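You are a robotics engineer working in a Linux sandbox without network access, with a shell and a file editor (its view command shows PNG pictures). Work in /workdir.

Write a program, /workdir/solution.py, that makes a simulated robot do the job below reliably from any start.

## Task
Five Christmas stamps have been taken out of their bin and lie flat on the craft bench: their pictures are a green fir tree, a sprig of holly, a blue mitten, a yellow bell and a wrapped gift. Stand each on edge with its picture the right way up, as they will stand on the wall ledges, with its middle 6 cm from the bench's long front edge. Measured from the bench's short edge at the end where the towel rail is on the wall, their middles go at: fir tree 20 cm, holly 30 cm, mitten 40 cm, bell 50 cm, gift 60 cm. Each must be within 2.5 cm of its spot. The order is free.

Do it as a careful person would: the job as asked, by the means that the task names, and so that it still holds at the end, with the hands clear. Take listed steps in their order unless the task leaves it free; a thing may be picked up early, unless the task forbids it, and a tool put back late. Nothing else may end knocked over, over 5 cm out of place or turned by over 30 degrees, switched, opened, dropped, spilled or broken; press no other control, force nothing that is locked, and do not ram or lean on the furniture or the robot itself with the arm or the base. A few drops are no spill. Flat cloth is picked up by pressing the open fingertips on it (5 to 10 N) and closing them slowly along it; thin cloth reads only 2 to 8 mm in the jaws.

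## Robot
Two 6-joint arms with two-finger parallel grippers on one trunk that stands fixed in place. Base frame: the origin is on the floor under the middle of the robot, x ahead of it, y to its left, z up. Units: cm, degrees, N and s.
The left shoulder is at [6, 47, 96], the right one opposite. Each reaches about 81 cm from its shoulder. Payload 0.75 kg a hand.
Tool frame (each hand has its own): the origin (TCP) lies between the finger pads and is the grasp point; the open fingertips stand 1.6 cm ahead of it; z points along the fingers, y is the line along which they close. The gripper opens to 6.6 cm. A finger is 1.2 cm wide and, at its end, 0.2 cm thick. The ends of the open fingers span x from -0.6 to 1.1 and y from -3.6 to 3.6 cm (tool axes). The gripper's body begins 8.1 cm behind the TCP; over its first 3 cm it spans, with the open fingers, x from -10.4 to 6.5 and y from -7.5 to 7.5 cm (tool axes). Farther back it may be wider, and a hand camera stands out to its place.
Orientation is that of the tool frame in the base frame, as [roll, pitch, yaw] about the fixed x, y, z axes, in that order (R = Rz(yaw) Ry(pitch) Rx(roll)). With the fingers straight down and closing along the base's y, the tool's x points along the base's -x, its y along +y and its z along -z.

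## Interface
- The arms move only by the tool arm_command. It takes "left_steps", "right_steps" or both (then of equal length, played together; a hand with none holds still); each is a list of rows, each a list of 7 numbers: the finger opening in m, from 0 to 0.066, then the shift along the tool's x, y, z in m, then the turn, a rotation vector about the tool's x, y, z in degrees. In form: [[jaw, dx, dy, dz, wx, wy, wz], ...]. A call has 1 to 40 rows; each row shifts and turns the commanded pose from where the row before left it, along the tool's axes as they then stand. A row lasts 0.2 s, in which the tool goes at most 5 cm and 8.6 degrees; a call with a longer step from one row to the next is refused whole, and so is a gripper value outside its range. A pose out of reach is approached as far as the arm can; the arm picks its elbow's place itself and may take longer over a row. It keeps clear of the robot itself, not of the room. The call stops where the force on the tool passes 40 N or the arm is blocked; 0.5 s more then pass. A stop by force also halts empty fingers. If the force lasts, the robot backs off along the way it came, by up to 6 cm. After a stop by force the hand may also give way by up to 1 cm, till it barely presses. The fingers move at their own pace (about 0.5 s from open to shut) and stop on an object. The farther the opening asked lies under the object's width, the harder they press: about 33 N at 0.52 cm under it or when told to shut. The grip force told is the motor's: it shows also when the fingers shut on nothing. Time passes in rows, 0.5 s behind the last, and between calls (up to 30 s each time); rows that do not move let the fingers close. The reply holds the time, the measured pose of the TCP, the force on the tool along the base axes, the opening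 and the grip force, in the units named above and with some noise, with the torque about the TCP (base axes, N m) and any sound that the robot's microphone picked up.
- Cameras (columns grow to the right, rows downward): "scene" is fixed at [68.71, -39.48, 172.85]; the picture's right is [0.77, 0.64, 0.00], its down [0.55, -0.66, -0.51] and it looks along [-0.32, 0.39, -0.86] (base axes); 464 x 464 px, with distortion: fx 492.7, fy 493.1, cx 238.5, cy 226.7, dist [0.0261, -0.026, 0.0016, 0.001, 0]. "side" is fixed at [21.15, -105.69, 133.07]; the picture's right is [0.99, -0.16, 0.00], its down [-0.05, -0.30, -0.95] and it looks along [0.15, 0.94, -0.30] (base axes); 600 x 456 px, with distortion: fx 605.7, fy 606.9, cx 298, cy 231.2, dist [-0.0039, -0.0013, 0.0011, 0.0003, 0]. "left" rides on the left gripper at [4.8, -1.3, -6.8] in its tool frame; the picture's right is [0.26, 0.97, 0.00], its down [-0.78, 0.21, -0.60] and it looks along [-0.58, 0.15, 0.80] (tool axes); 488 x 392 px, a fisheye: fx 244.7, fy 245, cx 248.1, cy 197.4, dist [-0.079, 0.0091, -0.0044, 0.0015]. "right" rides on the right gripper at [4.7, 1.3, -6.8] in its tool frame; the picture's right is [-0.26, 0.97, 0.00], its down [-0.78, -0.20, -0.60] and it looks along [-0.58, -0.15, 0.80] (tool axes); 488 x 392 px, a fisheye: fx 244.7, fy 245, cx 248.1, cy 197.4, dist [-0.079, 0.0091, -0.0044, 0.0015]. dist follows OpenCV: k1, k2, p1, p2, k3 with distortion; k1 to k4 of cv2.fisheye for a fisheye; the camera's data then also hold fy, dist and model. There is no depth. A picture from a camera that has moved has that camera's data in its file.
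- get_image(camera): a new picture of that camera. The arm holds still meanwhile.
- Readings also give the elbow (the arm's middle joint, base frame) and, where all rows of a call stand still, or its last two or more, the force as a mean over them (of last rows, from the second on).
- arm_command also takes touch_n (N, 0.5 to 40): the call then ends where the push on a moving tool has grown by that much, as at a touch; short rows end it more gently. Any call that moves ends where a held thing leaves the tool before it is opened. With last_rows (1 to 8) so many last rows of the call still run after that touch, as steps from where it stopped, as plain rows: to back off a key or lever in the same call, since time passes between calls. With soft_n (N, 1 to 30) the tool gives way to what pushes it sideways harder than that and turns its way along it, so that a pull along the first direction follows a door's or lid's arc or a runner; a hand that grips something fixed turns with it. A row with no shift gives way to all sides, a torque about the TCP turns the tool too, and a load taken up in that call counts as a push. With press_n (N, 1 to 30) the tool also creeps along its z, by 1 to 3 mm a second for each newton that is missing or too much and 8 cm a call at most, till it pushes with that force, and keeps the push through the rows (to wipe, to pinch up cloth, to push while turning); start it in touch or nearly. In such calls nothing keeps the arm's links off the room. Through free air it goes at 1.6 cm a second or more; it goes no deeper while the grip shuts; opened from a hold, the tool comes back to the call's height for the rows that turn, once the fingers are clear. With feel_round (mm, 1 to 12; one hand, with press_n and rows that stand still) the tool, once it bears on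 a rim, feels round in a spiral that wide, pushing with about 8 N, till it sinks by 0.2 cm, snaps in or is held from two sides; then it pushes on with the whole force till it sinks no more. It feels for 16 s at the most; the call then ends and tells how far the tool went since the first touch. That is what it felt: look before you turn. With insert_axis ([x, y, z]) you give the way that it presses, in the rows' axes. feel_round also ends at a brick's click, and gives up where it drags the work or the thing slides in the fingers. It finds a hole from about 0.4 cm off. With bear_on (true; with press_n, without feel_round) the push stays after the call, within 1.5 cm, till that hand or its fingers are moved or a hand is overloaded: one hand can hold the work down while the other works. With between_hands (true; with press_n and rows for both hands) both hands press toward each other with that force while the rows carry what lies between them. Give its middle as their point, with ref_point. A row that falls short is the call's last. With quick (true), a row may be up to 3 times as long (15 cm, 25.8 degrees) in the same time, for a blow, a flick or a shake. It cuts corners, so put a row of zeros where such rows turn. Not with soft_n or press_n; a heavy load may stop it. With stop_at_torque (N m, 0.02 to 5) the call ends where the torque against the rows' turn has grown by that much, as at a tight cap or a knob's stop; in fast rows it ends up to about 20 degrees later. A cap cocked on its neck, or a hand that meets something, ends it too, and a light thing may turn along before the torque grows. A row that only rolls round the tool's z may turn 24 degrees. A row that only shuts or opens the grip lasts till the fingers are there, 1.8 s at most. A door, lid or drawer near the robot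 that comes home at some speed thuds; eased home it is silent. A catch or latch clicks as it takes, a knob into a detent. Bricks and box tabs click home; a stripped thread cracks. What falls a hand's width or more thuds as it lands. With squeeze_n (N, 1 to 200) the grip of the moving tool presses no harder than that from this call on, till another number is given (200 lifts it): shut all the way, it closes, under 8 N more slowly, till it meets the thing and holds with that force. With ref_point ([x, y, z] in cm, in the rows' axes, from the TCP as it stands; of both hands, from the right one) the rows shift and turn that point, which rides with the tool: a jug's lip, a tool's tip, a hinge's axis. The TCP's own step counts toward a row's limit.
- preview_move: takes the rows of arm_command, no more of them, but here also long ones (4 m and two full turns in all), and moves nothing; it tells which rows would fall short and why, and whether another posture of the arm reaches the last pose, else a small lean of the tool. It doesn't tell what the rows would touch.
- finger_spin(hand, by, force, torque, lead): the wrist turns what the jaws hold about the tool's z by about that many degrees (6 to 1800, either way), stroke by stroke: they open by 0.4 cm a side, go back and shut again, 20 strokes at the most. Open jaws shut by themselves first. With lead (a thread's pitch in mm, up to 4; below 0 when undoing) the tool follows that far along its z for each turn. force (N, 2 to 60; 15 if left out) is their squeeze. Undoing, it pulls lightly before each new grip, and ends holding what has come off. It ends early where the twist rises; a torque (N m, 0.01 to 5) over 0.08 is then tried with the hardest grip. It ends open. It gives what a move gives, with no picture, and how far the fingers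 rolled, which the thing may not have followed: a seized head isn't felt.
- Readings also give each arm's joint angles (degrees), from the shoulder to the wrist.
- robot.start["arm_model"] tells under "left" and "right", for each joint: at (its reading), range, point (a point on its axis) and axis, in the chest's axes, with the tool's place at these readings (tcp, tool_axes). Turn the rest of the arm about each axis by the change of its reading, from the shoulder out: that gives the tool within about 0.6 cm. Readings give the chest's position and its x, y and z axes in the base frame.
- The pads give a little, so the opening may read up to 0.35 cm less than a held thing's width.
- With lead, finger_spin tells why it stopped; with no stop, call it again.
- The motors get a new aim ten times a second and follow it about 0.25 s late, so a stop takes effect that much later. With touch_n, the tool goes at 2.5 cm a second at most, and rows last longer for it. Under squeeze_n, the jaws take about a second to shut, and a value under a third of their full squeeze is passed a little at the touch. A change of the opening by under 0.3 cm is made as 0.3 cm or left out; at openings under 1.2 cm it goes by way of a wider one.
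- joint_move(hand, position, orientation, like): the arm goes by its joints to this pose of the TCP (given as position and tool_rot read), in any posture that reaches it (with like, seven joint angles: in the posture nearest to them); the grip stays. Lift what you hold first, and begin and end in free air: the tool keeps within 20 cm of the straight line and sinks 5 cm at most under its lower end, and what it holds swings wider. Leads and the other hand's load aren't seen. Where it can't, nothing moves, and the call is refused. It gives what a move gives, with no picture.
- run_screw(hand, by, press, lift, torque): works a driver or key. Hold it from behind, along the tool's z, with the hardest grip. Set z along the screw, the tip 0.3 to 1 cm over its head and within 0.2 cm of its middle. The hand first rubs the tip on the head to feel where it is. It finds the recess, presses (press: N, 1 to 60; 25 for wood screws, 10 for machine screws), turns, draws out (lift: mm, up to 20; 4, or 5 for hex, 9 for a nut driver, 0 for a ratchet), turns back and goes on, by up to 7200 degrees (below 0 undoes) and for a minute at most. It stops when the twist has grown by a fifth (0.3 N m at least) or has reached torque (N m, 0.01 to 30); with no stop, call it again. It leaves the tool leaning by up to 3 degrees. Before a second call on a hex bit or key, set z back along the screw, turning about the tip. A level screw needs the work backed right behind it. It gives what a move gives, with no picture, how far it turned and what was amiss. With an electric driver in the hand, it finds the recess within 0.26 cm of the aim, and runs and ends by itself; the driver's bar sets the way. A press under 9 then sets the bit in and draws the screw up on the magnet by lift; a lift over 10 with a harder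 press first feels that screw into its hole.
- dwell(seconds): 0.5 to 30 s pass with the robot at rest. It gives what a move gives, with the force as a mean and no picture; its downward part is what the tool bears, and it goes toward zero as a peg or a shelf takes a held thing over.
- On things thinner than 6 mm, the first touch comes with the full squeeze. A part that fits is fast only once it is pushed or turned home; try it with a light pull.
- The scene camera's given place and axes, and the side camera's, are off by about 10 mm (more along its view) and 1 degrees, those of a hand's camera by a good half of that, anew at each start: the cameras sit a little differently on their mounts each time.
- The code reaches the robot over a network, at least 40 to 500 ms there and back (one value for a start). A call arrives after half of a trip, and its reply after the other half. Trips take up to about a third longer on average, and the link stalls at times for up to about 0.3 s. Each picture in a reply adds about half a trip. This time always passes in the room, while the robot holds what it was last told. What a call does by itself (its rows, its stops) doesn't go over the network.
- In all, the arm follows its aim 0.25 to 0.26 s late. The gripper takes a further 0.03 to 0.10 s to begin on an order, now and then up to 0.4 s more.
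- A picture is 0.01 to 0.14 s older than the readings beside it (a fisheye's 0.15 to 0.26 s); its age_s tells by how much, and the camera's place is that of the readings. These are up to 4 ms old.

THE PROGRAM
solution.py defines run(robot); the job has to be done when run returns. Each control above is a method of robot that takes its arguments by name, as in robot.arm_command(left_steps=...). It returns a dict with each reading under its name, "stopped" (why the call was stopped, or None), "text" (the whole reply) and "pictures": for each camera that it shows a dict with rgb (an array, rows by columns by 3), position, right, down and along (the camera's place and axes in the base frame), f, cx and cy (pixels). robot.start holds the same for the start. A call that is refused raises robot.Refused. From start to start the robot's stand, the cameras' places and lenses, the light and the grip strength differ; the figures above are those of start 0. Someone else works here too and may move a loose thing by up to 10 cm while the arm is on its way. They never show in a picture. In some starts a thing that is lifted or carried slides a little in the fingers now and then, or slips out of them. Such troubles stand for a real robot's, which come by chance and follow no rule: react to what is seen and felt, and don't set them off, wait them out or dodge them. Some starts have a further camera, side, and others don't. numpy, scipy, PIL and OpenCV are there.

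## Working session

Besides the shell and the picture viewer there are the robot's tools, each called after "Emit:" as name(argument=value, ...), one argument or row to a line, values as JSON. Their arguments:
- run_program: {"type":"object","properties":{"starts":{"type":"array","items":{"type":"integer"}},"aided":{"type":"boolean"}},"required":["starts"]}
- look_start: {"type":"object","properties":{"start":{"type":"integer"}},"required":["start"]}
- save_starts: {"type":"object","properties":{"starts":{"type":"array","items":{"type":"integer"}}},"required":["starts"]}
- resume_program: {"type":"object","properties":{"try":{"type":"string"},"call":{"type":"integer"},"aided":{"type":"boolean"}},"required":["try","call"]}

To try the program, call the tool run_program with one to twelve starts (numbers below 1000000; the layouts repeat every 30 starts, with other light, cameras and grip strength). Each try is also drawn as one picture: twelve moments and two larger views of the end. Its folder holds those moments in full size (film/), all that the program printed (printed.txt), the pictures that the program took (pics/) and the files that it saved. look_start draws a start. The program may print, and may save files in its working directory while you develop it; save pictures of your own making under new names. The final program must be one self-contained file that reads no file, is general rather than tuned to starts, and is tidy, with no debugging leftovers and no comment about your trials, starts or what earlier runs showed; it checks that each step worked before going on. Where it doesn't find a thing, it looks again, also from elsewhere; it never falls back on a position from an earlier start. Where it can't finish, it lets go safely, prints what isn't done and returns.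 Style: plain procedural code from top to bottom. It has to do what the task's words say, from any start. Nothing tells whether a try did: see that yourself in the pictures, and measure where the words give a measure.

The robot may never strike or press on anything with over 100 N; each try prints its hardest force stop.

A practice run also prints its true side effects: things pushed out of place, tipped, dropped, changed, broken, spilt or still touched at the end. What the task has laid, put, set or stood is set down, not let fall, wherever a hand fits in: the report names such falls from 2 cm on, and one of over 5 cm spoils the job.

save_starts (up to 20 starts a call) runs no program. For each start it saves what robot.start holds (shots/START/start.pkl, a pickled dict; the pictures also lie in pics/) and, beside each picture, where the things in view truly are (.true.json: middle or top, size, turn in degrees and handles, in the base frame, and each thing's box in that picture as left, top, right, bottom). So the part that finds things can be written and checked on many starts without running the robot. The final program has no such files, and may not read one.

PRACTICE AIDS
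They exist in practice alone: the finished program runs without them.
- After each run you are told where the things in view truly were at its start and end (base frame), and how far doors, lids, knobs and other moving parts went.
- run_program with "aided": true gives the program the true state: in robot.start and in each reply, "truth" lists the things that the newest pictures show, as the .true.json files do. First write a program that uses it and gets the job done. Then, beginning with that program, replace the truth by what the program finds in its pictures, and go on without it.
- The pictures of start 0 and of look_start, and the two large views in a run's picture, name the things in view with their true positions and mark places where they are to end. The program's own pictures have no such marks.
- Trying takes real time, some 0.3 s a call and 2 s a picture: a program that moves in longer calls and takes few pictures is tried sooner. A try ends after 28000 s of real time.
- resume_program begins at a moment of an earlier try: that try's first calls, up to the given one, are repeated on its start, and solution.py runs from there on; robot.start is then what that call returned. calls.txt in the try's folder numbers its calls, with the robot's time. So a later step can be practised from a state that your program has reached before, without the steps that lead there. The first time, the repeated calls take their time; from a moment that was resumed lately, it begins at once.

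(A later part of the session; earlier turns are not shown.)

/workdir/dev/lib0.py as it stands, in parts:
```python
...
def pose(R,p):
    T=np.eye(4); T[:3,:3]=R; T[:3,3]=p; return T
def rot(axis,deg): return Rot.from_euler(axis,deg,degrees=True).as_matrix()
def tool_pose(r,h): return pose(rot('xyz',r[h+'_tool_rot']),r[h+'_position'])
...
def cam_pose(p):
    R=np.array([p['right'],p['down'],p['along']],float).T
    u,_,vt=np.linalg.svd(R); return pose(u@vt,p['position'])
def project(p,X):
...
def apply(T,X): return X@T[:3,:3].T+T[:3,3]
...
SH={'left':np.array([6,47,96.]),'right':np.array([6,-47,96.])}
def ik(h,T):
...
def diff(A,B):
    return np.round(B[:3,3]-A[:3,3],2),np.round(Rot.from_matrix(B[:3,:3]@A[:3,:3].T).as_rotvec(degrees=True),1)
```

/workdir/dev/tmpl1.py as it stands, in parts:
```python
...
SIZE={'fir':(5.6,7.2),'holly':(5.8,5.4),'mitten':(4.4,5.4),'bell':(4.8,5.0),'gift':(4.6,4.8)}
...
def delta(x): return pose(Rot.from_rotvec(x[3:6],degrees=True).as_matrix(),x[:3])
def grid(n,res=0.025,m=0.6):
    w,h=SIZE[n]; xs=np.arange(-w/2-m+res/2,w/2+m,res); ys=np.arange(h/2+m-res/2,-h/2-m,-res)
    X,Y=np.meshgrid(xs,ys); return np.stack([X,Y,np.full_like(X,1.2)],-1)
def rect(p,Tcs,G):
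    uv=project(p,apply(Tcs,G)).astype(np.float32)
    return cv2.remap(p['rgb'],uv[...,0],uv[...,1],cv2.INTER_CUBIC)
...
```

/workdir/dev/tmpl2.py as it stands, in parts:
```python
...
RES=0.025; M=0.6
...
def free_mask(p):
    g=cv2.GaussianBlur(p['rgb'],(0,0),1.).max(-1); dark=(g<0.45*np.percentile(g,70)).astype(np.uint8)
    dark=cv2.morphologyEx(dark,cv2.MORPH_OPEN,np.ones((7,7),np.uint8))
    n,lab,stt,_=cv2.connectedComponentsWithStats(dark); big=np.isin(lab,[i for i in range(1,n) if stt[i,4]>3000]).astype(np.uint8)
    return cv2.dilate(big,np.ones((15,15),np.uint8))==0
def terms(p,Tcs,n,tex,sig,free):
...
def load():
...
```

View /workdir/view/a.png

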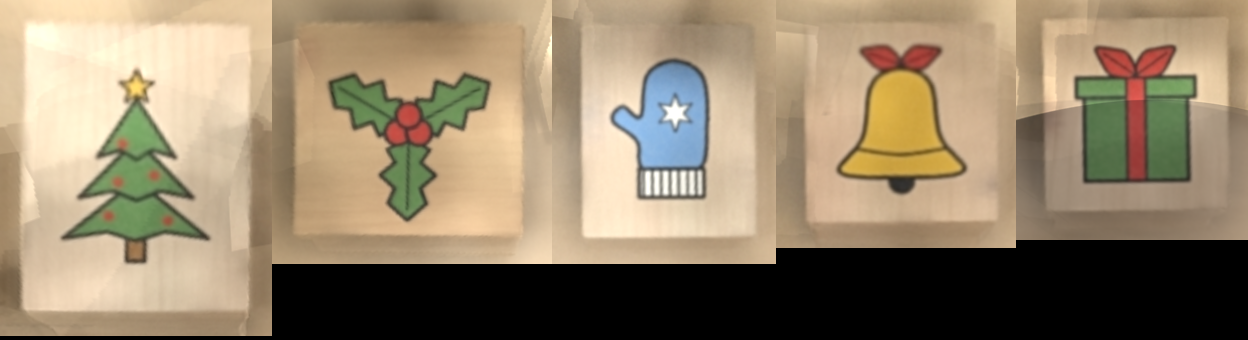

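```bash
cd /workdir && cat > dev/zoom.py <<'E'
import sys; sys.path.insert(0,'/workdir/dev')
from tmpl2 import *
TEX,_=pickle.load(open('dev/t1.pkl','rb'))
ims=[]
for n in SIZE:
    w,h=SIZE[n]; S=130
    xs=(np.arange(560)-280)/S; ys=(340-np.arange(680))/S
    X,Y=np.meshgrid(xs,ys)
    im=cv2.remap(np.clip(TEX[n]*1.3,0,255).astype(np.uint8),((X+w/2+M)/RES-.5).astype(np.float32),((h/2+M-Y)/RES-.5).astype(np.float32),cv2.INTER_CUBIC)
    for a in np.arange(-2.5,2.6,.5):
        for b in np.arange(-2.5,2.6,.5):
            cv2.circle(im,(int(280+a*S),int(340-b*S)),3 if a==0 and b==0 else 1,(255,0,255),-1)
    ims.append(im)
ims.append(ims[0]*0)
cv2.imwrite('view/a.png',np.vstack([np.hstack(ims[:3]),np.hstack(ims[3:])])[...,::-1])
E
python3 dev/zoom.py
```

```text
(no output)
```

View /workdir/view/a.png

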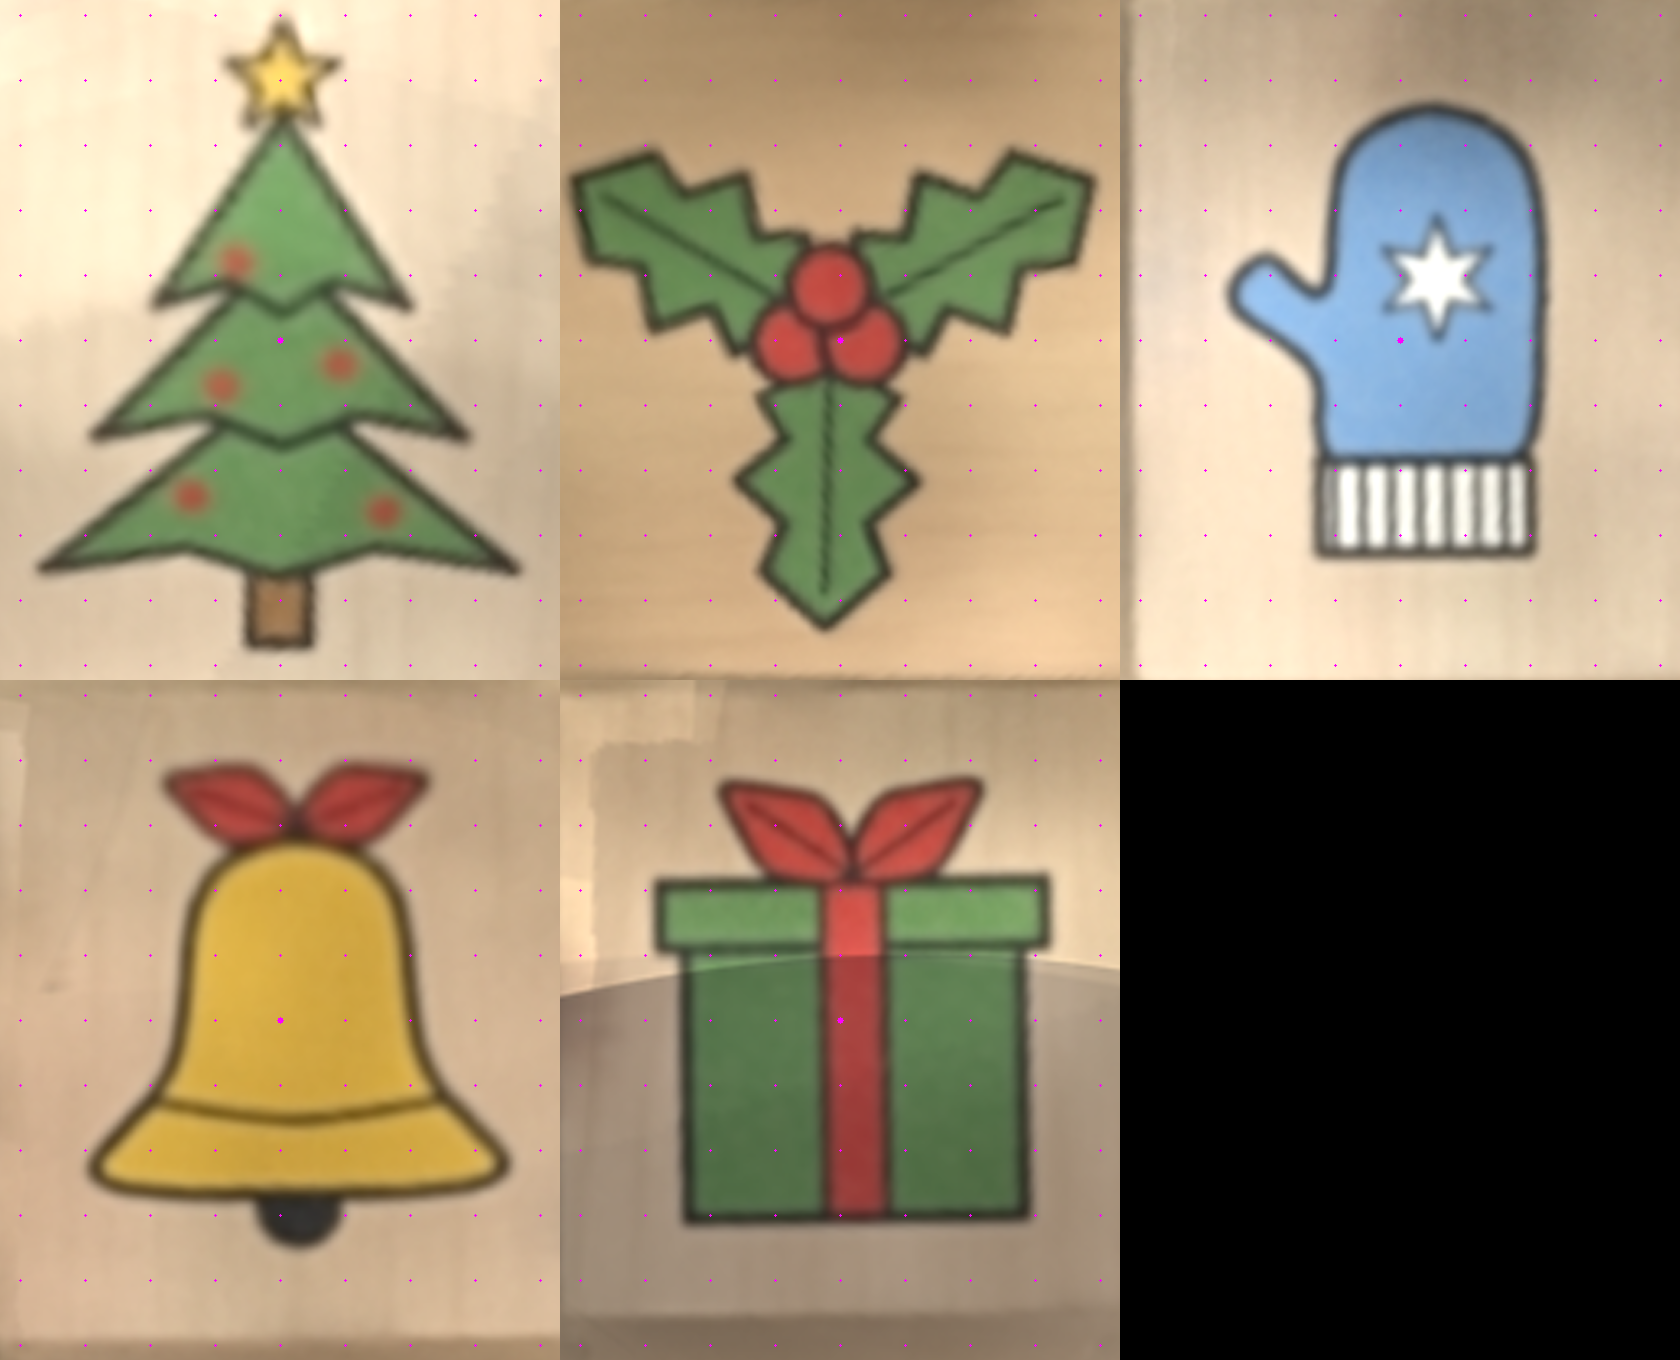

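```bash
cd /workdir && cat > dev/draw0.py <<'E'
import numpy as np, pickle
# traced pixel coordinates (130 px/cm) -> mm, x right / y up from the face's middle
def cv(pts,cx,cy): return [[(x-cx)/13,(cy-y)/13] for x,y in pts]
def mm(pts): return [[x*10,y*10] for x,y in pts]
D={}
D['fir']=[('half','brown',mm([(0,-1.7),(.235,-1.7),(.235,-2.32),(0,-2.32)])),
 ('half','green',mm([(0,-.32),(1.82,-1.76),(.72,-1.6),(0,-1.79)])),
 ('half','green',mm([(0,.72),(1.43,-.74),(.57,-.6),(0,-.8)])),
 ('half','green',mm([(0,1.72),(.98,.27),(.39,.41),(0,.21)])),
 ('dots','red',mm([(-.35,.59),(-.46,-.35),(.45,-.19),(-.69,-1.2),(.8,-1.32)])),
 ('half','yellow',mm([(0,2.46),(.118,2.16),(.437,2.14),(.19,1.94),(.27,1.63),(0,1.8)]))]
D['holly']=[('half','green',mm([(0,.1),(.535,-.44),(.32,-.76),(.69,-1.08),(.33,-1.42),(.49,-1.79),(0,-2.21)])),
 ('pair','green',mm([(.05,.2),(.19,.815),(.585,.785),(.673,1.26),(1.127,1.12),(1.38,1.435),(1.98,1.23),(1.86,.62),(1.455,.56),(1.36,.08),(.905,.23),(.727,-.11)])),
 ('line','ink',mm([(0,0),(0,-1.95)])),('line','ink',mm([(-1.78,1.1),(0,.13),(1.78,1.1)])),
 ('discs','red',mm([(-.28,-.03),(.28,-.03),(0,.42)]))]
D['mitten']=[('whole','blue',cv([(1326,458),(1318,385),(1305,358),(1243,316),(1232,293),(1243,268),(1268,257),(1305,288),(1322,293),(1332,275),(1337,180),(1352,143),(1390,115),(1432,105),(1475,115),(1515,143),(1534,180),(1543,260),(1541,360),(1536,435),(1524,458)],1416,340)),
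 ('whole','white',cv([(1320,459),(1531,459),(1531,553),(1320,553)],1416,340)),
 ('line','ink',cv([(1335,553),(1335,459),(1364,459),(1364,553),(1393,553),(1393,459),(1421,459),(1421,553),(1450,553),(1450,459),(1478,459),(1478,553),(1507,553),(1507,459)],1416,340)),
 ('thin','white',[[1.6+(4.9,2.2)[k%2]*np.sin(k*np.pi/6),4.8+(4.9,2.2)[k%2]*np.cos(k*np.pi/6)] for k in range(12)])]
D['bell']=[('discs','ink',cv([(297.5,1205)],297.5,1020)),
 ('pair','red',cv([(298,822),(320,785),(348,767),(428,775),(385,826),(350,846)],297.5,1020)),
 ('half','yellow',cv([(297.5,842),(340,846),(378,868),(400,905),(408,960),(415,1030),(428,1080),(445,1102),(498,1148),(506,1165),(495,1182),(440,1192),(297.5,1196)],297.5,1020)),
 ('line','ink',cv([(157,1102),(225,1114),(297.5,1120),(370,1114),(438,1102)],297.5,1020))]
D['gift']=[('pair','red',cv([(855,875),(860,835),(888,797),(980,783),(950,850),(925,878)],854,1020)),
 ('half','green',cv([(854,946),(1023.5,946),(1023.5,1218),(854,1218)],854,1020)),
 ('half','green',cv([(854,880),(1047.5,880),(1047.5,946),(854,946)],854,1020)),
 ('half','red',cv([(854,880),(885.5,880),(885.5,1218),(854,1218)],854,1020))]
D={n:[(k,c,np.array(p,float)) for k,c,p in v] for n,v in D.items()}
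pickle.dump(D,open('dev/draw.pkl','wb'))
E
python3 dev/draw0.py && cat > dev/vis.py <<'E'
import sys; sys.path.insert(0,'/workdir/dev')
from tmpl2 import *
COL={'wood':(205,175,140),'ink':(40,34,28),'green':(88,132,72),'red':(180,58,48),'yellow':(214,170,58),'blue':(108,145,180),'white':(225,220,205),'brown':(140,100,62)}
def draw(n,D,margin=M,res=RES,ss=3):
    w,h=SIZE[n]; k=ss/res/10
    im=np.empty((round((h+2*margin)/res)*ss,round((w+2*margin)/res)*ss,3),np.uint8); im[:]=COL['wood']
    px=lambda P:np.round((P*[k,-k]+[im.shape[1]/2-.5,im.shape[0]/2-.5])*16).astype(np.int32)
    bold,fine=round(.9*k),round(.4*k)
    for kind,c,P in D:
        if kind=='line': cv2.polylines(im,[px(P)],False,COL[c],fine,8,4); continue
        if kind in('dots','discs'):
            for q in px(P):
                cv2.circle(im,tuple(map(int,q)),round((1.3 if kind=='dots' else 3.0)*k*16),COL[c],-1,8,4)
                if kind=='discs': cv2.circle(im,tuple(map(int,q)),round(3.0*k*16),COL['ink'],bold,8,4)
            continue
        for Q in {'half':[np.vstack([P,P[::-1]*[-1,1]])],'pair':[P,P*[-1,1]]}.get(kind,[P]):
            cv2.fillPoly(im,[px(Q)],COL[c],8,4); cv2.polylines(im,[px(Q)],True,COL['ink'],fine if kind=='thin' else bold,8,4)
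    return cv2.resize(im,None,fx=1/ss,fy=1/ss,interpolation=cv2.INTER_AREA).astype(np.float32)
def feat(im,s):
    L=np.log(im.astype(np.float32)+12); F=np.dstack([.6*L.mean(-1),L[...,0]-L[...,1],L[...,1]-L[...,2]])
    return F-cv2.GaussianBlur(F,(0,0),s)
def search(p,Twc,n,tex,near,rad=4,yaws=(0,)):
    res=.15; best=(-1,None); w,h=SIZE[n]
    t=cv2.resize(tex[24:-24,24:-24],None,fx=RES/res,fy=RES/res,interpolation=cv2.INTER_AREA); t=feat(cv2.GaussianBlur(t,(0,0),.8),6)[2:-2,2:-2]
    for y in yaws:
        T=near@pose(rot('z',y),[0,0,0]); N=int((rad+4)/res)
        X,Y=np.meshgrid(np.arange(-N,N+1)*res,-np.arange(-N,N+1)*res); G=np.dstack([X,Y,X*0+1.2])
        o=feat(cv2.GaussianBlur(rect(p,np.linalg.inv(Twc)@T,G),(0,0),.8),6)
        r=cv2.matchTemplate(o,t,cv2.TM_CCOEFF_NORMED); _,v,_,l=cv2.minMaxLoc(r)
        if v>best[0]: best=(v,T@pose(np.eye(3),[(l[0]+t.shape[1]/2-.5-N)*res,-(l[1]+t.shape[0]/2-.5-N)*res,0]))
    return best
def fit1(p,Tcs,n,tex,free,sigs=(3,3,2,2,1.2,1.2,1,1,1)):
    for sig in sigs:
        t=terms(p,Tcs,n,tex,sig,free)
        if t is None: return None,0
        hp,I,R,gx,gy,P,base,m=t; J=[]
        for k in range(6):
            f=(project(p,apply(Tcs@delta(np.eye(6)[k]*.01),P))-base)/.01
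            J.append(-hp(gx*f[...,:1]+gy*f[...,1:]).ravel())
        i,r=hp(I),hp(R); g=np.clip((i*r).sum(0)/(r*r).sum(0),.6,1.5); sc=(i*r).sum()/np.sqrt((i*i).sum()*(r*r).sum())
        A=np.array(J).T; x=np.linalg.solve(A.T@A+np.diag([1,1,1,.05,.05,.05])*(.2 if sig>2 else .003),A.T@(i/g-r).ravel()); Tcs=Tcs@delta(x)
    return Tcs,sc
if __name__=='__main__':
    D=pickle.load(open('dev/draw.pkl','rb')); TEX={n:draw(n,D[n]) for n in D}; out={}
    for k,(run,tag,h,r,S) in enumerate(load()):
        p=r['pictures'][h]; free=free_mask(p); Twc=cam_pose(p); out[k]={}
        for n in S:
            X=apply(np.linalg.inv(Twc),S[n][:3,3]); 
            if X[2]/np.linalg.norm(X)<.5: continue
            v,T=search(p,Twc,n,TEX[n],S[n],yaws=(-6,0,6))
            if v<.55: continue
            Tcs,sc=fit1(p,np.linalg.inv(Twc)@T,n,TEX[n],free)
            if sc>.8: out[k][n]=(Tcs,sc,v)
    pickle.dump(out,open('dev/fits.pkl','wb'))
    for n in SIZE: print(n,np.percentile([o[n][1] for o in out.values() if n in o],[0,25,50,100]),np.percentile([o[n][2] for o in out.values() if n in o],[0,25,50,100]),sum(n in o for o in out.values()))
E
time python3 dev/vis.py
cat > dev/avg.py <<'E'
import sys; sys.path.insert(0,'/workdir/dev')
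from vis import *
D=pickle.load(open('dev/draw.pkl','rb')); fits=pickle.load(open('dev/fits.pkl','rb')); data=load()
rows=[[],[],[]]; AVG={}
for n in SIZE:
    G=grid(n); Ls=[];Ws=[];Es=[]; ref=np.log(draw(n,D[n])+12)
    for k,o in fits.items():
        if n not in o or o[n][1]<.9: continue
        p=data[k][3]['pictures'][data[k][2]]; Tcs=o[n][0]; d=np.linalg.norm(Tcs[:3,3]); c=-Tcs[:3,2]@Tcs[:3,3]/d
        uv=project(p,apply(Tcs,G)).astype(np.float32); f=cv2.remap(free_mask(p).astype(np.float32),uv[...,0],uv[...,1],cv2.INTER_LINEAR)
        if d>17 or c<.65 or f[24:-24,24:-24].min()<.5: continue
        L=np.log(rect(p,Tcs,G).astype(np.float32)+12); Lb=cv2.GaussianBlur(L,(0,0),1.5)
        Es.append(np.linalg.norm(np.concatenate(np.gradient(Lb,axis=(0,1)),-1),axis=-1))
        m=np.zeros(L.shape,np.float32); m[30:-30,30:-30]=1
        L=L-cv2.GaussianBlur((L-ref)*m,(0,0),30)/cv2.GaussianBlur(m,(0,0),30); Ls.append(L); Ws.append((10*c/d)**3)
    A=np.exp(np.average(Ls,0,Ws))-12; E=np.average(Es,0,Ws); AVG[n]=A
    w,h=SIZE[n]; ex=E[50:-50].mean(0); ey=E[:,50:-50].mean(1)
    def pk(e):
        i=np.argmax(e[8:42])+8; return (i+.5*(e[i-1]-e[i+1])/(e[i-1]-2*e[i]+e[i+1])+.5-24)*RES
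    print(n,len(Ls),'inset l r t b',np.array([pk(ex),pk(ex[::-1]),pk(ey),pk(ey[::-1])]))
    pad=lambda a:cv2.copyMakeBorder(np.clip(a,0,255).astype(np.uint8),0,340-a.shape[0],0,0,0)
    rows[0].append(pad(A)); rows[1].append(pad(draw(n,D[n]))); rows[2].append(pad(np.dstack([E*4000]*3)))
pickle.dump(AVG,open('dev/avg.pkl','wb'))
cv2.imwrite('view/a.png',np.vstack([np.hstack(r) for r in rows])[...,::-1])
E
python3 dev/avg.py
```

```text
fir [0.91 0.95 0.96 0.98] [0.55 0.66 0.75 0.91] 41
holly [0.92 0.96 0.97 0.99] [0.59 0.75 0.83 0.95] 33
mitten [0.86 0.93 0.96 0.98] [0.56 0.72 0.82 0.94] 51
bell [0.91 0.96 0.97 0.98] [0.62 0.82 0.86 0.95] 47
gift [0.93 0.96 0.97 0.98] [0.62 0.82 0.9  0.97] 39
fir 1 inset l r t b [-0.09  0.06  0.   -0.05]
holly 4 inset l r t b [ 0.05  0.04 -0.03  0.11]
mitten 7 inset l r t b [0.01 0.04 0.01 0.06]
bell 3 inset l r t b [-0.01  0.01 -0.01  0.01]
gift 8 inset l r t b [-0.03 -0.02 -0.14  0.12]
real	0m22.055s
user	0m20.954s
sys	0m0.635s
```

View /workdir/view/a.png

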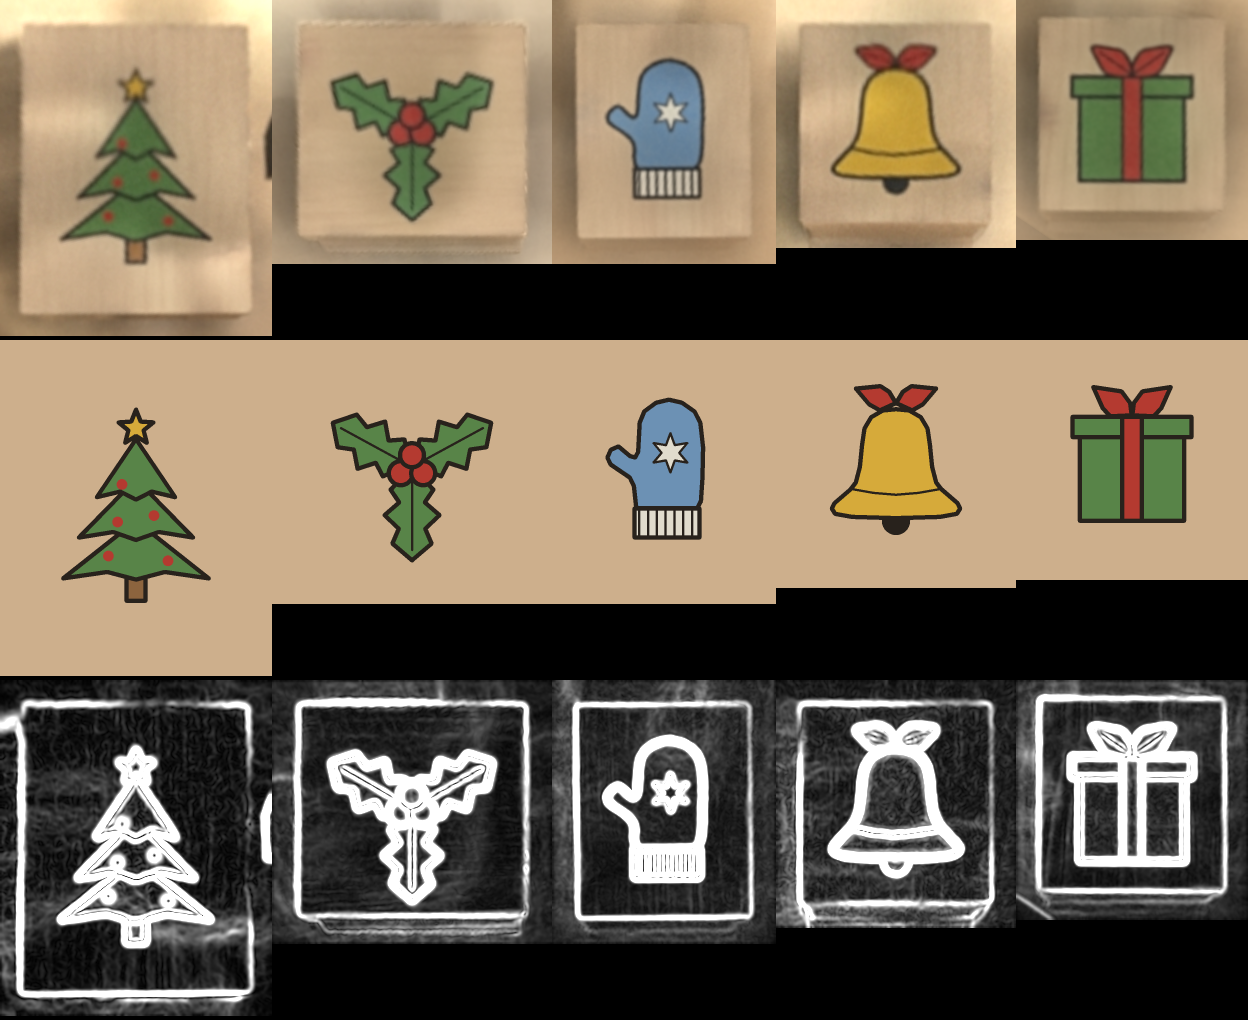

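```bash
cd /workdir && python3 - <<'E'
import pickle,numpy as np
D=pickle.load(open('dev/draw.pkl','rb'))
for n,(sx,sy,dx,dy) in {'holly':(1.016,1.015,0,-.7),'mitten':(1.012,1.012,.15,-.25),'gift':(.989,.996,0,-1.3)}.items():
    D[n]=[(k,c,(P+[dx,dy])*[sx,sy]) for k,c,P in D[n]]
pickle.dump(D,open('dev/draw.pkl','wb'))
E
python3 dev/vis.py >/dev/null; cat > dev/err.py <<'E'
import sys; sys.path.insert(0,'/workdir/dev')
from vis import *
np.set_printoptions(precision=1,suppress=True,linewidth=200,sign=' ',floatmode='fixed')
fits=pickle.load(open('dev/fits.pkl','rb')); data=load(); out=[]
Q=np.array([[a*1.3,b*1.5,1.2] for a in(-1,1) for b in(-1,1)])
for k,o in fits.items():
    run,tag,h,r,S=data[k]; p=r['pictures'][h]
    if len(o)<2: continue
    Tt=tool_pose(r,h); Ttc=np.linalg.inv(Tt)@cam_pose(p)
    uv=np.vstack([project(p,apply(o[n][0],Q)) for n in o]); W=np.vstack([apply(S[n],Q) for n in o])
    s=least_squares(lambda x:(project(p,apply(np.linalg.inv(Tt@delta(x)@Ttc),W))-uv).ravel(),np.zeros(6),loss='soft_l1')
    out.append((run,tag,h,r,Tt@delta(s.x),len(o),np.sqrt(np.mean(s.fun**2))))
    if run[-1] in '46' or (run[-1]=='2' and h=='left'): print(run[-1],h[0],'%-15s'%tag,len(o),'%.1f'%np.sqrt(np.mean(s.fun**2)),'tool',s.x,'base',*diff(Tt,Tt@delta(s.x)))
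pickle.dump(out,open('dev/errs.pkl','wb'))
E
python3 dev/err.py
```

```text
Traceback (most recent call last):
  File "/workdir/dev/err.py", line 9, in <module>
    Tt=tool_pose(r,h); Ttc=np.linalg.inv(Tt)@cam_pose(p)
  File "/workdir/dev/lib0.py", line 6, in tool_pose
    def tool_pose(r,h): return pose(rot('xyz',r[h+'_tool_rot']),r[h+'_position'])
                                              ~^^^^^^^^^^^^^^^
KeyError: 'right_tool_rot'
```

```bash
cd /workdir && python3 - <<'E'
import pickle
st,log,mv=pickle.load(open('/workdir/runs/004_start6/log.pkl','rb'))
print({k:(v if k not in('pictures','truth') else '') for k,v in log[0][3].items()})
print({k:v for k,v in log[0][3]['pictures']['right'].items() if k!='rgb'})
E
sed -i "s/Tt=tool_pose(r,h); Ttc=np.linalg.inv(Tt)@cam_pose(p)/st=ST[run]; Ttc=np.linalg.inv(tool_pose(st,h))@cam_pose(st['pictures'][h]); Tt=cam_pose(p)@np.linalg.inv(Ttc)/; s/^Q=np/ST={r:pickle.load(open(f'runs\/{r}\/log.pkl','rb'))[0] for r in set(d[0] for d in data)}\nQ=np/" dev/err.py; python3 dev/err.py
```

```text
{'stopped': None, 'text': 'taken', 'taken': '', 'truth': '', 'pictures': ''}
{'position': array([ 24.85, -34.44, 105.56]), 'right': array([0.2406, 0.9681, 0.0694]), 'down': array([ 0.5432, -0.1935,  0.817 ]), 'along': array([ 0.8044, -0.159 , -0.5725]), 'f': 244.7, 'cx': 248.1, 'cy': 197.4, 'fy': 245.0, 'dist': array([-0.079 ,  0.0091, -0.0044,  0.0015]), 'model': 'fisheye', 'age_s': 0.178}
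2 l holly_over      2 0.0 tool [ 0.1 -0.6 -0.1 -0.9 -4.7  0.7] base [-0.1 -0.6  0.0] [ 1.1 -4.7 -0.5]
2 l holly_0_5       2 0.2 tool [ 0.1 -0.1  0.4 -2.7 -4.4  0.0] base [-0.1 -0.1 -0.4] [ 2.7 -4.5 -0.1]
2 l fir_over        4 0.2 tool [ 0.3 -0.6  0.1 -0.7 -5.1 -0.1] base [-0.3 -0.6 -0.2] [ 0.6 -5.1  0.3]
2 l fir_10_4.5      3 0.3 tool [ 0.3 -0.4  0.3 -2.0 -5.0 -0.2] base [-0.2 -0.4 -0.3] [ 1.9 -5.0  0.5]
2 l fir_20_4.5      3 0.4 tool [ 0.3 -0.6  0.0 -1.0 -4.6  0.8] base [-0.2 -0.6 -0.1] [ 1.2 -4.6 -0.6]
2 l tilt_30         2 0.3 tool [ 0.6 -1.0 -0.4 -0.1 -5.3  0.2] base [-0.7 -1.0 -0.0] [ 0.2 -5.3 -0.3]
4 r gift_over       2 0.0 tool [-0.4  0.6 -0.3  1.2 -3.4 -6.6] base [ 0.3  0.6  0.4] [-3.4 -3.3  5.8]
4 r gift_0_5        2 0.3 tool [-0.3  0.2 -0.1  2.4 -3.6 -6.2] base [ 0.3  0.2  0.1] [-2.3 -3.5  6.2]
4 r gift_-15_4.5    2 0.3 tool [-0.3  0.1  0.1  2.9 -3.0 -5.0] base [ 0.3  0.1 -0.2] [-1.4 -3.0  5.6]
4 r mitten_0_5      3 0.3 tool [-0.3  0.3 -0.1  2.0 -3.4 -5.7] base [ 0.3  0.3  0.1] [-1.9 -3.3  5.8]
4 r mitten_10_4.5   2 0.2 tool [-0.3  0.4 -0.3  1.2 -3.4 -6.6] base [ 0.3  0.4  0.3] [-2.0 -3.2  6.5]
4 r bell_over       2 0.1 tool [-0.3  0.5 -0.5  0.6 -3.5 -5.4] base [ 0.1  0.5  0.6] [-2.4 -3.4  4.9]
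4 r tilt_45         2 0.3 tool [-0.4  0.9 -0.7 -1.5 -3.4 -6.6] base [-0.2  1.0  0.8] [-3.5 -3.3  5.9]
4 l fir_over        2 0.4 tool [-1.3 -0.1  0.2 -2.6 -3.5  1.5] base [ 1.3 -0.1  0.2] [ 3.0 -3.5 -0.7]
4 l tilt_30         2 0.4 tool [-1.4 -0.3  0.3 -1.9 -4.0  1.8] base [ 1.4 -0.3  0.4] [ 2.5 -4.0 -0.7]
4 l tilt_45         2 0.2 tool [-1.7 -0.8  0.2 -0.8 -3.8  1.7] base [ 1.4 -0.8  1.1] [ 1.8 -3.8 -0.7]
6 r gift_over       3 0.3 tool [ 0.9  0.1 -0.7  1.1 -2.3 -5.8] base [-1.1  0.1  0.3] [-2.9 -2.3  5.2]
6 r gift_-30_4.5    2 0.3 tool [ 0.8 -0.1 -0.4  2.2 -1.2 -4.8] base [-0.5 -0.1  0.7] [ 0.6 -1.2  5.2]
6 r gift_-15_4.5    2 0.3 tool [ 0.9 -0.1 -0.5  2.3 -2.2 -5.2] base [-0.7 -0.1  0.7] [-0.6 -2.1  5.6]
6 r mitten_over     4 0.3 tool [ 1.0  0.3 -0.6  0.4 -2.7 -5.8] base [-1.1  0.3  0.3] [-2.3 -2.6  5.4]
6 r mitten_0_5      3 0.2 tool [ 0.8  0.1 -0.6  1.3 -2.2 -5.7] base [-0.8  0.1  0.6] [-1.2 -2.1  5.7]
6 r mitten_-30_4.5  3 0.3 tool [ 0.8  0.1 -0.3  1.6 -1.5 -4.6] base [-0.5  0.1  0.6] [ 1.0 -1.4  4.8]
6 r mitten_-15_4.5  3 0.3 tool [ 0.8  0.0 -0.4  1.6 -1.7 -5.1] base [-0.6  0.0  0.6] [-0.0 -1.6  5.4]
6 r bell_over       3 0.1 tool [ 0.9  0.3 -0.8  0.0 -2.4 -5.6] base [-1.1  0.3  0.4] [-1.8 -2.2  5.4]
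6 r bell_0_5        4 0.3 tool [ 0.9  0.2 -0.6  1.0 -2.1 -5.5] base [-0.9  0.2  0.6] [-1.0 -2.0  5.5]
6 r bell_-15_4.5    4 0.4 tool [ 0.9  0.1 -0.4  1.2 -2.1 -5.0] base [-0.7  0.1  0.6] [ 0.1 -2.0  5.1]
6 r bell_10_4.5     2 0.3 tool [ 0.9  0.3 -0.7  0.5 -2.1 -5.7] base [-1.0  0.3  0.6] [-1.3 -2.0  5.6]
6 r tilt_30         4 0.3 tool [ 1.0  0.4 -0.7 -0.2 -2.7 -5.8] base [-1.2  0.4  0.1] [-2.7 -2.6  5.2]
6 r tilt_45         3 0.3 tool [ 0.9  0.7 -0.9 -0.7 -1.6 -5.7] base [-1.3  0.7  0.0] [-3.5 -1.5  4.6]
6 l holly_over      2 0.1 tool [ 1.0 -0.1 -1.9 -0.8 -0.6  1.5] base [-1.6 -0.1  1.4] [ 1.2 -0.5 -1.2]
6 l fir_over        3 0.4 tool [ 0.9 -0.1 -2.0 -0.8 -0.1  1.4] base [-1.5 -0.1  1.6] [ 1.2 -0.1 -1.0]
6 l tilt_30         2 0.3 tool [ 1.2 -0.5 -2.2 -1.6 -0.9  1.0] base [-2.1 -0.6  1.3] [ 1.8 -0.9 -0.1]
6 l tilt_45         2 0.5 tool [ 1.0 -0.2 -2.0 -0.6 -0.9  1.5] base [-2.1 -0.2  0.8] [ 1.4 -0.9 -0.7]
6 l corner          2 0.2 tool [ 1.4 -0.1 -2.8 -1.8 -0.2  0.9] base [-1.4 -0.1  2.8] [ 1.8 -0.2 -0.9]
6 l corner2         3 0.2 tool [ 1.2 -0.1 -1.8 -0.8 -0.5  0.9] base [-0.9 -0.1  2.0] [ 0.6 -0.5 -1.1]
```

```bash
cd /workdir && cat >> dev/lib0.py <<'E'
def chain(h,q):
    s=1 if h=='right' else -1
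    T=pose(rot('z',s*q[0]),SH[h]); F=[T]
    for R,p in ((rot('y',q[1]),[0,0,0]),(rot('y',q[3]),[5.955,0,30]),(rot('z',s*q[4]),[0,0,30]),(rot('y',q[5]),[0,0,0]),(rot('z',s*q[6]),[0,0,0]),(np.eye(3),[0,0,19.97])):
        T=T@pose(R,p); F.append(T)
    return F
def fk(h,q): return chain(h,q)[-1]
E
cat > dev/err2.py <<'E'
import sys; sys.path.insert(0,'/workdir/dev')
from vis import *
np.set_printoptions(precision=1,suppress=True,linewidth=200,sign=' ',floatmode='fixed')
E=pickle.load(open('dev/errs.pkl','rb'))
ST={r:pickle.load(open(f'runs/{r}/log.pkl','rb'))[0] for r in set(d[0] for d in E)}
for run in sorted(ST):
  for h in('left','right'):
    st=ST[run]; Ttc=np.linalg.inv(tool_pose(st,h))@cam_pose(st['pictures'][h])
    L=[(cam_pose(e[3]['pictures'][h])@np.linalg.inv(Ttc),e[4],e[5]) for e in E if e[0]==run and e[2]==h]
    if len(L)<6: continue
    qs=[ik(h,l[0]) for l in L]
    def res(x,mode):
        out=[]
        for q,(Tt,Tr,n) in zip(qs,L):
            dq=np.insert(x[6:12],2,0)*(mode>0)
            if mode>1:
                F=chain(h,q); r=lambda k,j:((F[k][:3,3]-F[j][:3,3])@F[0][:3,0])
                dq[1]+=x[12]*(r(2,1)*.4+r(3,1)*.3+r(6,1)*.3)/30; dq[3]+=x[13]*(r(3,2)*.6+r(6,2)*.4)/30; 
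                dq[5]+=x[14]*np.cross(F[6][:3,2],[0,0,-1])@F[4][:3,1]; dq[4]+=x[14]*(1 if h=='right' else -1)*np.cross(F[6][:3,2],[0,0,-1])@F[3][:3,2]
            d=diff(fk(h,q+dq)@delta(x[:6]),Tr) if 0 else None
            A=fk(h,q+dq)@delta(x[:6]); out+=list((Tr[:3,3]-A[:3,3])/.15)+list(Rot.from_matrix(Tr[:3,:3]@A[:3,:3].T).as_rotvec(degrees=True)/.5)
        return np.r_[out,x/([1,1,1,3,3,3]+[2]*6+[1]*3)]
    for mode in(0,1,2):
        s=least_squares(res,np.zeros(15),args=(mode,)); R=s.fun[:-15].reshape(-1,6)*([.15]*3+[.5]*3)
        print(run,h,len(L),mode,'rms',np.array2string(R.std(0),precision=2),s.x[:6],s.x[6:12],s.x[12:])
E
python3 dev/err2.py; python3 - <<'E'
import pickle,cv2,numpy as np
ims=[]
for s in(2,4,6):
    st,log,mv=pickle.load(open(f'/workdir/runs/004_start{s}/log.pkl','rb'))
    l=[l for l in log if l[0]=='gift_0_5'][0]; im=l[3]['pictures']['right']['rgb']
    im=(255*(im/255.)**.5).astype(np.uint8)
    ims.append(cv2.resize(im[120:300,100:420],None,fx=3,fy=3,interpolation=cv2.INTER_CUBIC))
cv2.imwrite('/workdir/view/a.png',np.vstack(ims[:2])[...,::-1])
E
```

```text
003_start1 left 6 0 rms [ 0.13  0.07  0.07  0.53  0.29  0.43] [ 0.1  0.8 -0.8 -0.6  0.9  0.7] [ 0.0  0.0  0.0  0.0  0.0  0.0] [ 0.0  0.0  0.0]
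003_start1 left 6 1 rms [ 0.08  0.02  0.04  0.25  0.29  0.13] [ 0.1  0.6 -0.4 -1.3 -0.4  1.1] [-0.7 -0.2 -0.4  1.5  1.0 -0.5] [ 0.0  0.0  0.0]
003_start1 left 6 2 rms [ 0.07  0.01  0.04  0.25  0.29  0.12] [ 0.1  0.5 -0.3 -1.1 -0.4  1.1] [-0.7 -0.3 -0.4  1.4  1.2 -0.5] [ 0.0 -0.0  0.4]
003_start1 right 14 0 rms [ 1.48  0.42  0.37  0.67  5.93  5.67] [ 0.5 -0.2  0.4  1.6 -3.6  0.6] [ 0.0  0.0  0.0  0.0  0.0  0.0] [ 0.0  0.0  0.0]
003_start1 right 14 1 rms [ 1.38  0.53  0.48  0.59  5.78  5.52] [ 0.6  0.3  0.0  4.7 -3.1 -0.9] [-1.5 -2.1  4.2  2.0 -4.5 -0.4] [ 0.0  0.0  0.0]
003_start1 right 14 2 rms [ 1.40  0.61  0.41  0.63  5.33  5.32] [ 1.0  0.0 -0.3  8.2 -2.0 -1.7] [-2.3 -6.5  9.0  3.7 -9.5 -0.7] [ 2.7 -2.2 -4.9]
004_start2 left 6 0 rms [ 0.21  0.27  0.21  0.81  0.29  0.48] [ 0.3 -0.5  0.1 -1.2 -4.8  0.2] [ 0.0  0.0  0.0  0.0  0.0  0.0] [ 0.0  0.0  0.0]
004_start2 left 6 1 rms [ 0.11  0.08  0.08  0.08  0.18  0.20] [ 0.6  0.0 -0.4 -0.7 -1.5 -1.2] [ 1.1  0.9 -0.2 -3.6 -1.6  0.5] [ 0.0  0.0  0.0]
004_start2 left 6 2 rms [ 0.11  0.08  0.07  0.08  0.18  0.20] [ 0.6  0.0 -0.4 -0.7 -1.5 -1.2] [ 1.1  1.0 -0.0 -3.6 -1.6  0.5] [-0.0 -0.2 -0.0]
004_start2 right 12 0 rms [ 0.27  0.08  0.13  0.33  0.65  0.47] [ 0.8  0.7 -0.5 -1.0 -0.7  4.4] [ 0.0  0.0  0.0  0.0  0.0  0.0] [ 0.0  0.0  0.0]
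004_start2 right 12 1 rms [ 0.08  0.06  0.11  0.12  0.39  0.20] [ 0.9  0.1 -0.8  0.3 -1.1  2.7] [-0.2  0.6 -0.3  1.4 -1.1  1.2] [ 0.0  0.0  0.0]
004_start2 right 12 2 rms [ 0.07  0.06  0.11  0.13  0.35  0.18] [ 1.0  0.2 -0.8  0.6 -1.1  2.6] [-0.3  0.1  0.2  1.6 -1.3  1.1] [ 0.3 -0.3 -0.2]
004_start4 right 7 0 rms [ 0.09  0.26  0.23  1.05  0.15  0.91] [-0.3  0.4 -0.3  1.2 -3.4 -6.0] [ 0.0  0.0  0.0  0.0  0.0  0.0] [ 0.0  0.0  0.0]
004_start4 right 7 1 rms [ 0.05  0.08  0.06  0.20  0.23  0.17] [-0.1  0.2 -0.1  0.5 -0.7 -3.1] [ 1.0 -0.1  0.3 -3.0 -1.0 -1.4] [ 0.0  0.0  0.0]
004_start4 right 7 2 rms [ 0.05  0.08  0.06  0.20  0.23  0.17] [-0.1  0.2 -0.1  0.4 -0.7 -3.1] [ 1.0 -0.1  0.4 -3.0 -1.0 -1.4] [-0.0 -0.1  0.0]
004_start6 left 6 0 rms [ 0.20  0.15  0.30  0.37  0.31  0.38] [ 1.1 -0.2 -2.1 -1.0 -0.5  1.2] [ 0.0  0.0  0.0  0.0  0.0  0.0] [ 0.0  0.0  0.0]
004_start6 left 6 1 rms [ 0.15  0.13  0.29  0.34  0.25  0.29] [ 1.5 -0.3 -2.0 -0.5  0.1  1.0] [-0.1  0.3 -0.7 -0.9  0.6 -0.4] [ 0.0  0.0  0.0]
004_start6 left 6 2 rms [ 0.14  0.13  0.28  0.36  0.25  0.29] [ 1.3 -0.3 -1.9 -0.4  0.1  0.9] [ 0.0 -0.7 -0.4 -0.9  0.7 -0.4] [ 0.7 -0.1  0.2]
004_start6 right 13 0 rms [ 0.09  0.20  0.15  0.76  0.41  0.46] [ 0.9  0.2 -0.6  0.9 -2.1 -5.4] [ 0.0  0.0  0.0  0.0  0.0  0.0] [ 0.0  0.0  0.0]
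004_start6 right 13 1 rms [ 0.07  0.05  0.09  0.14  0.33  0.15] [ 1.1  0.1 -0.7  0.4 -0.6 -3.1] [ 0.6  0.1  0.2 -1.6 -1.0 -1.4] [ 0.0  0.0  0.0]
004_start6 right 13 2 rms [ 0.06  0.05  0.10  0.15  0.28  0.12] [ 1.2  0.1 -0.7  0.6 -0.5 -3.2] [ 0.4 -0.4  0.6 -1.5 -1.3 -1.4] [ 0.3 -0.2 -0.1]
```

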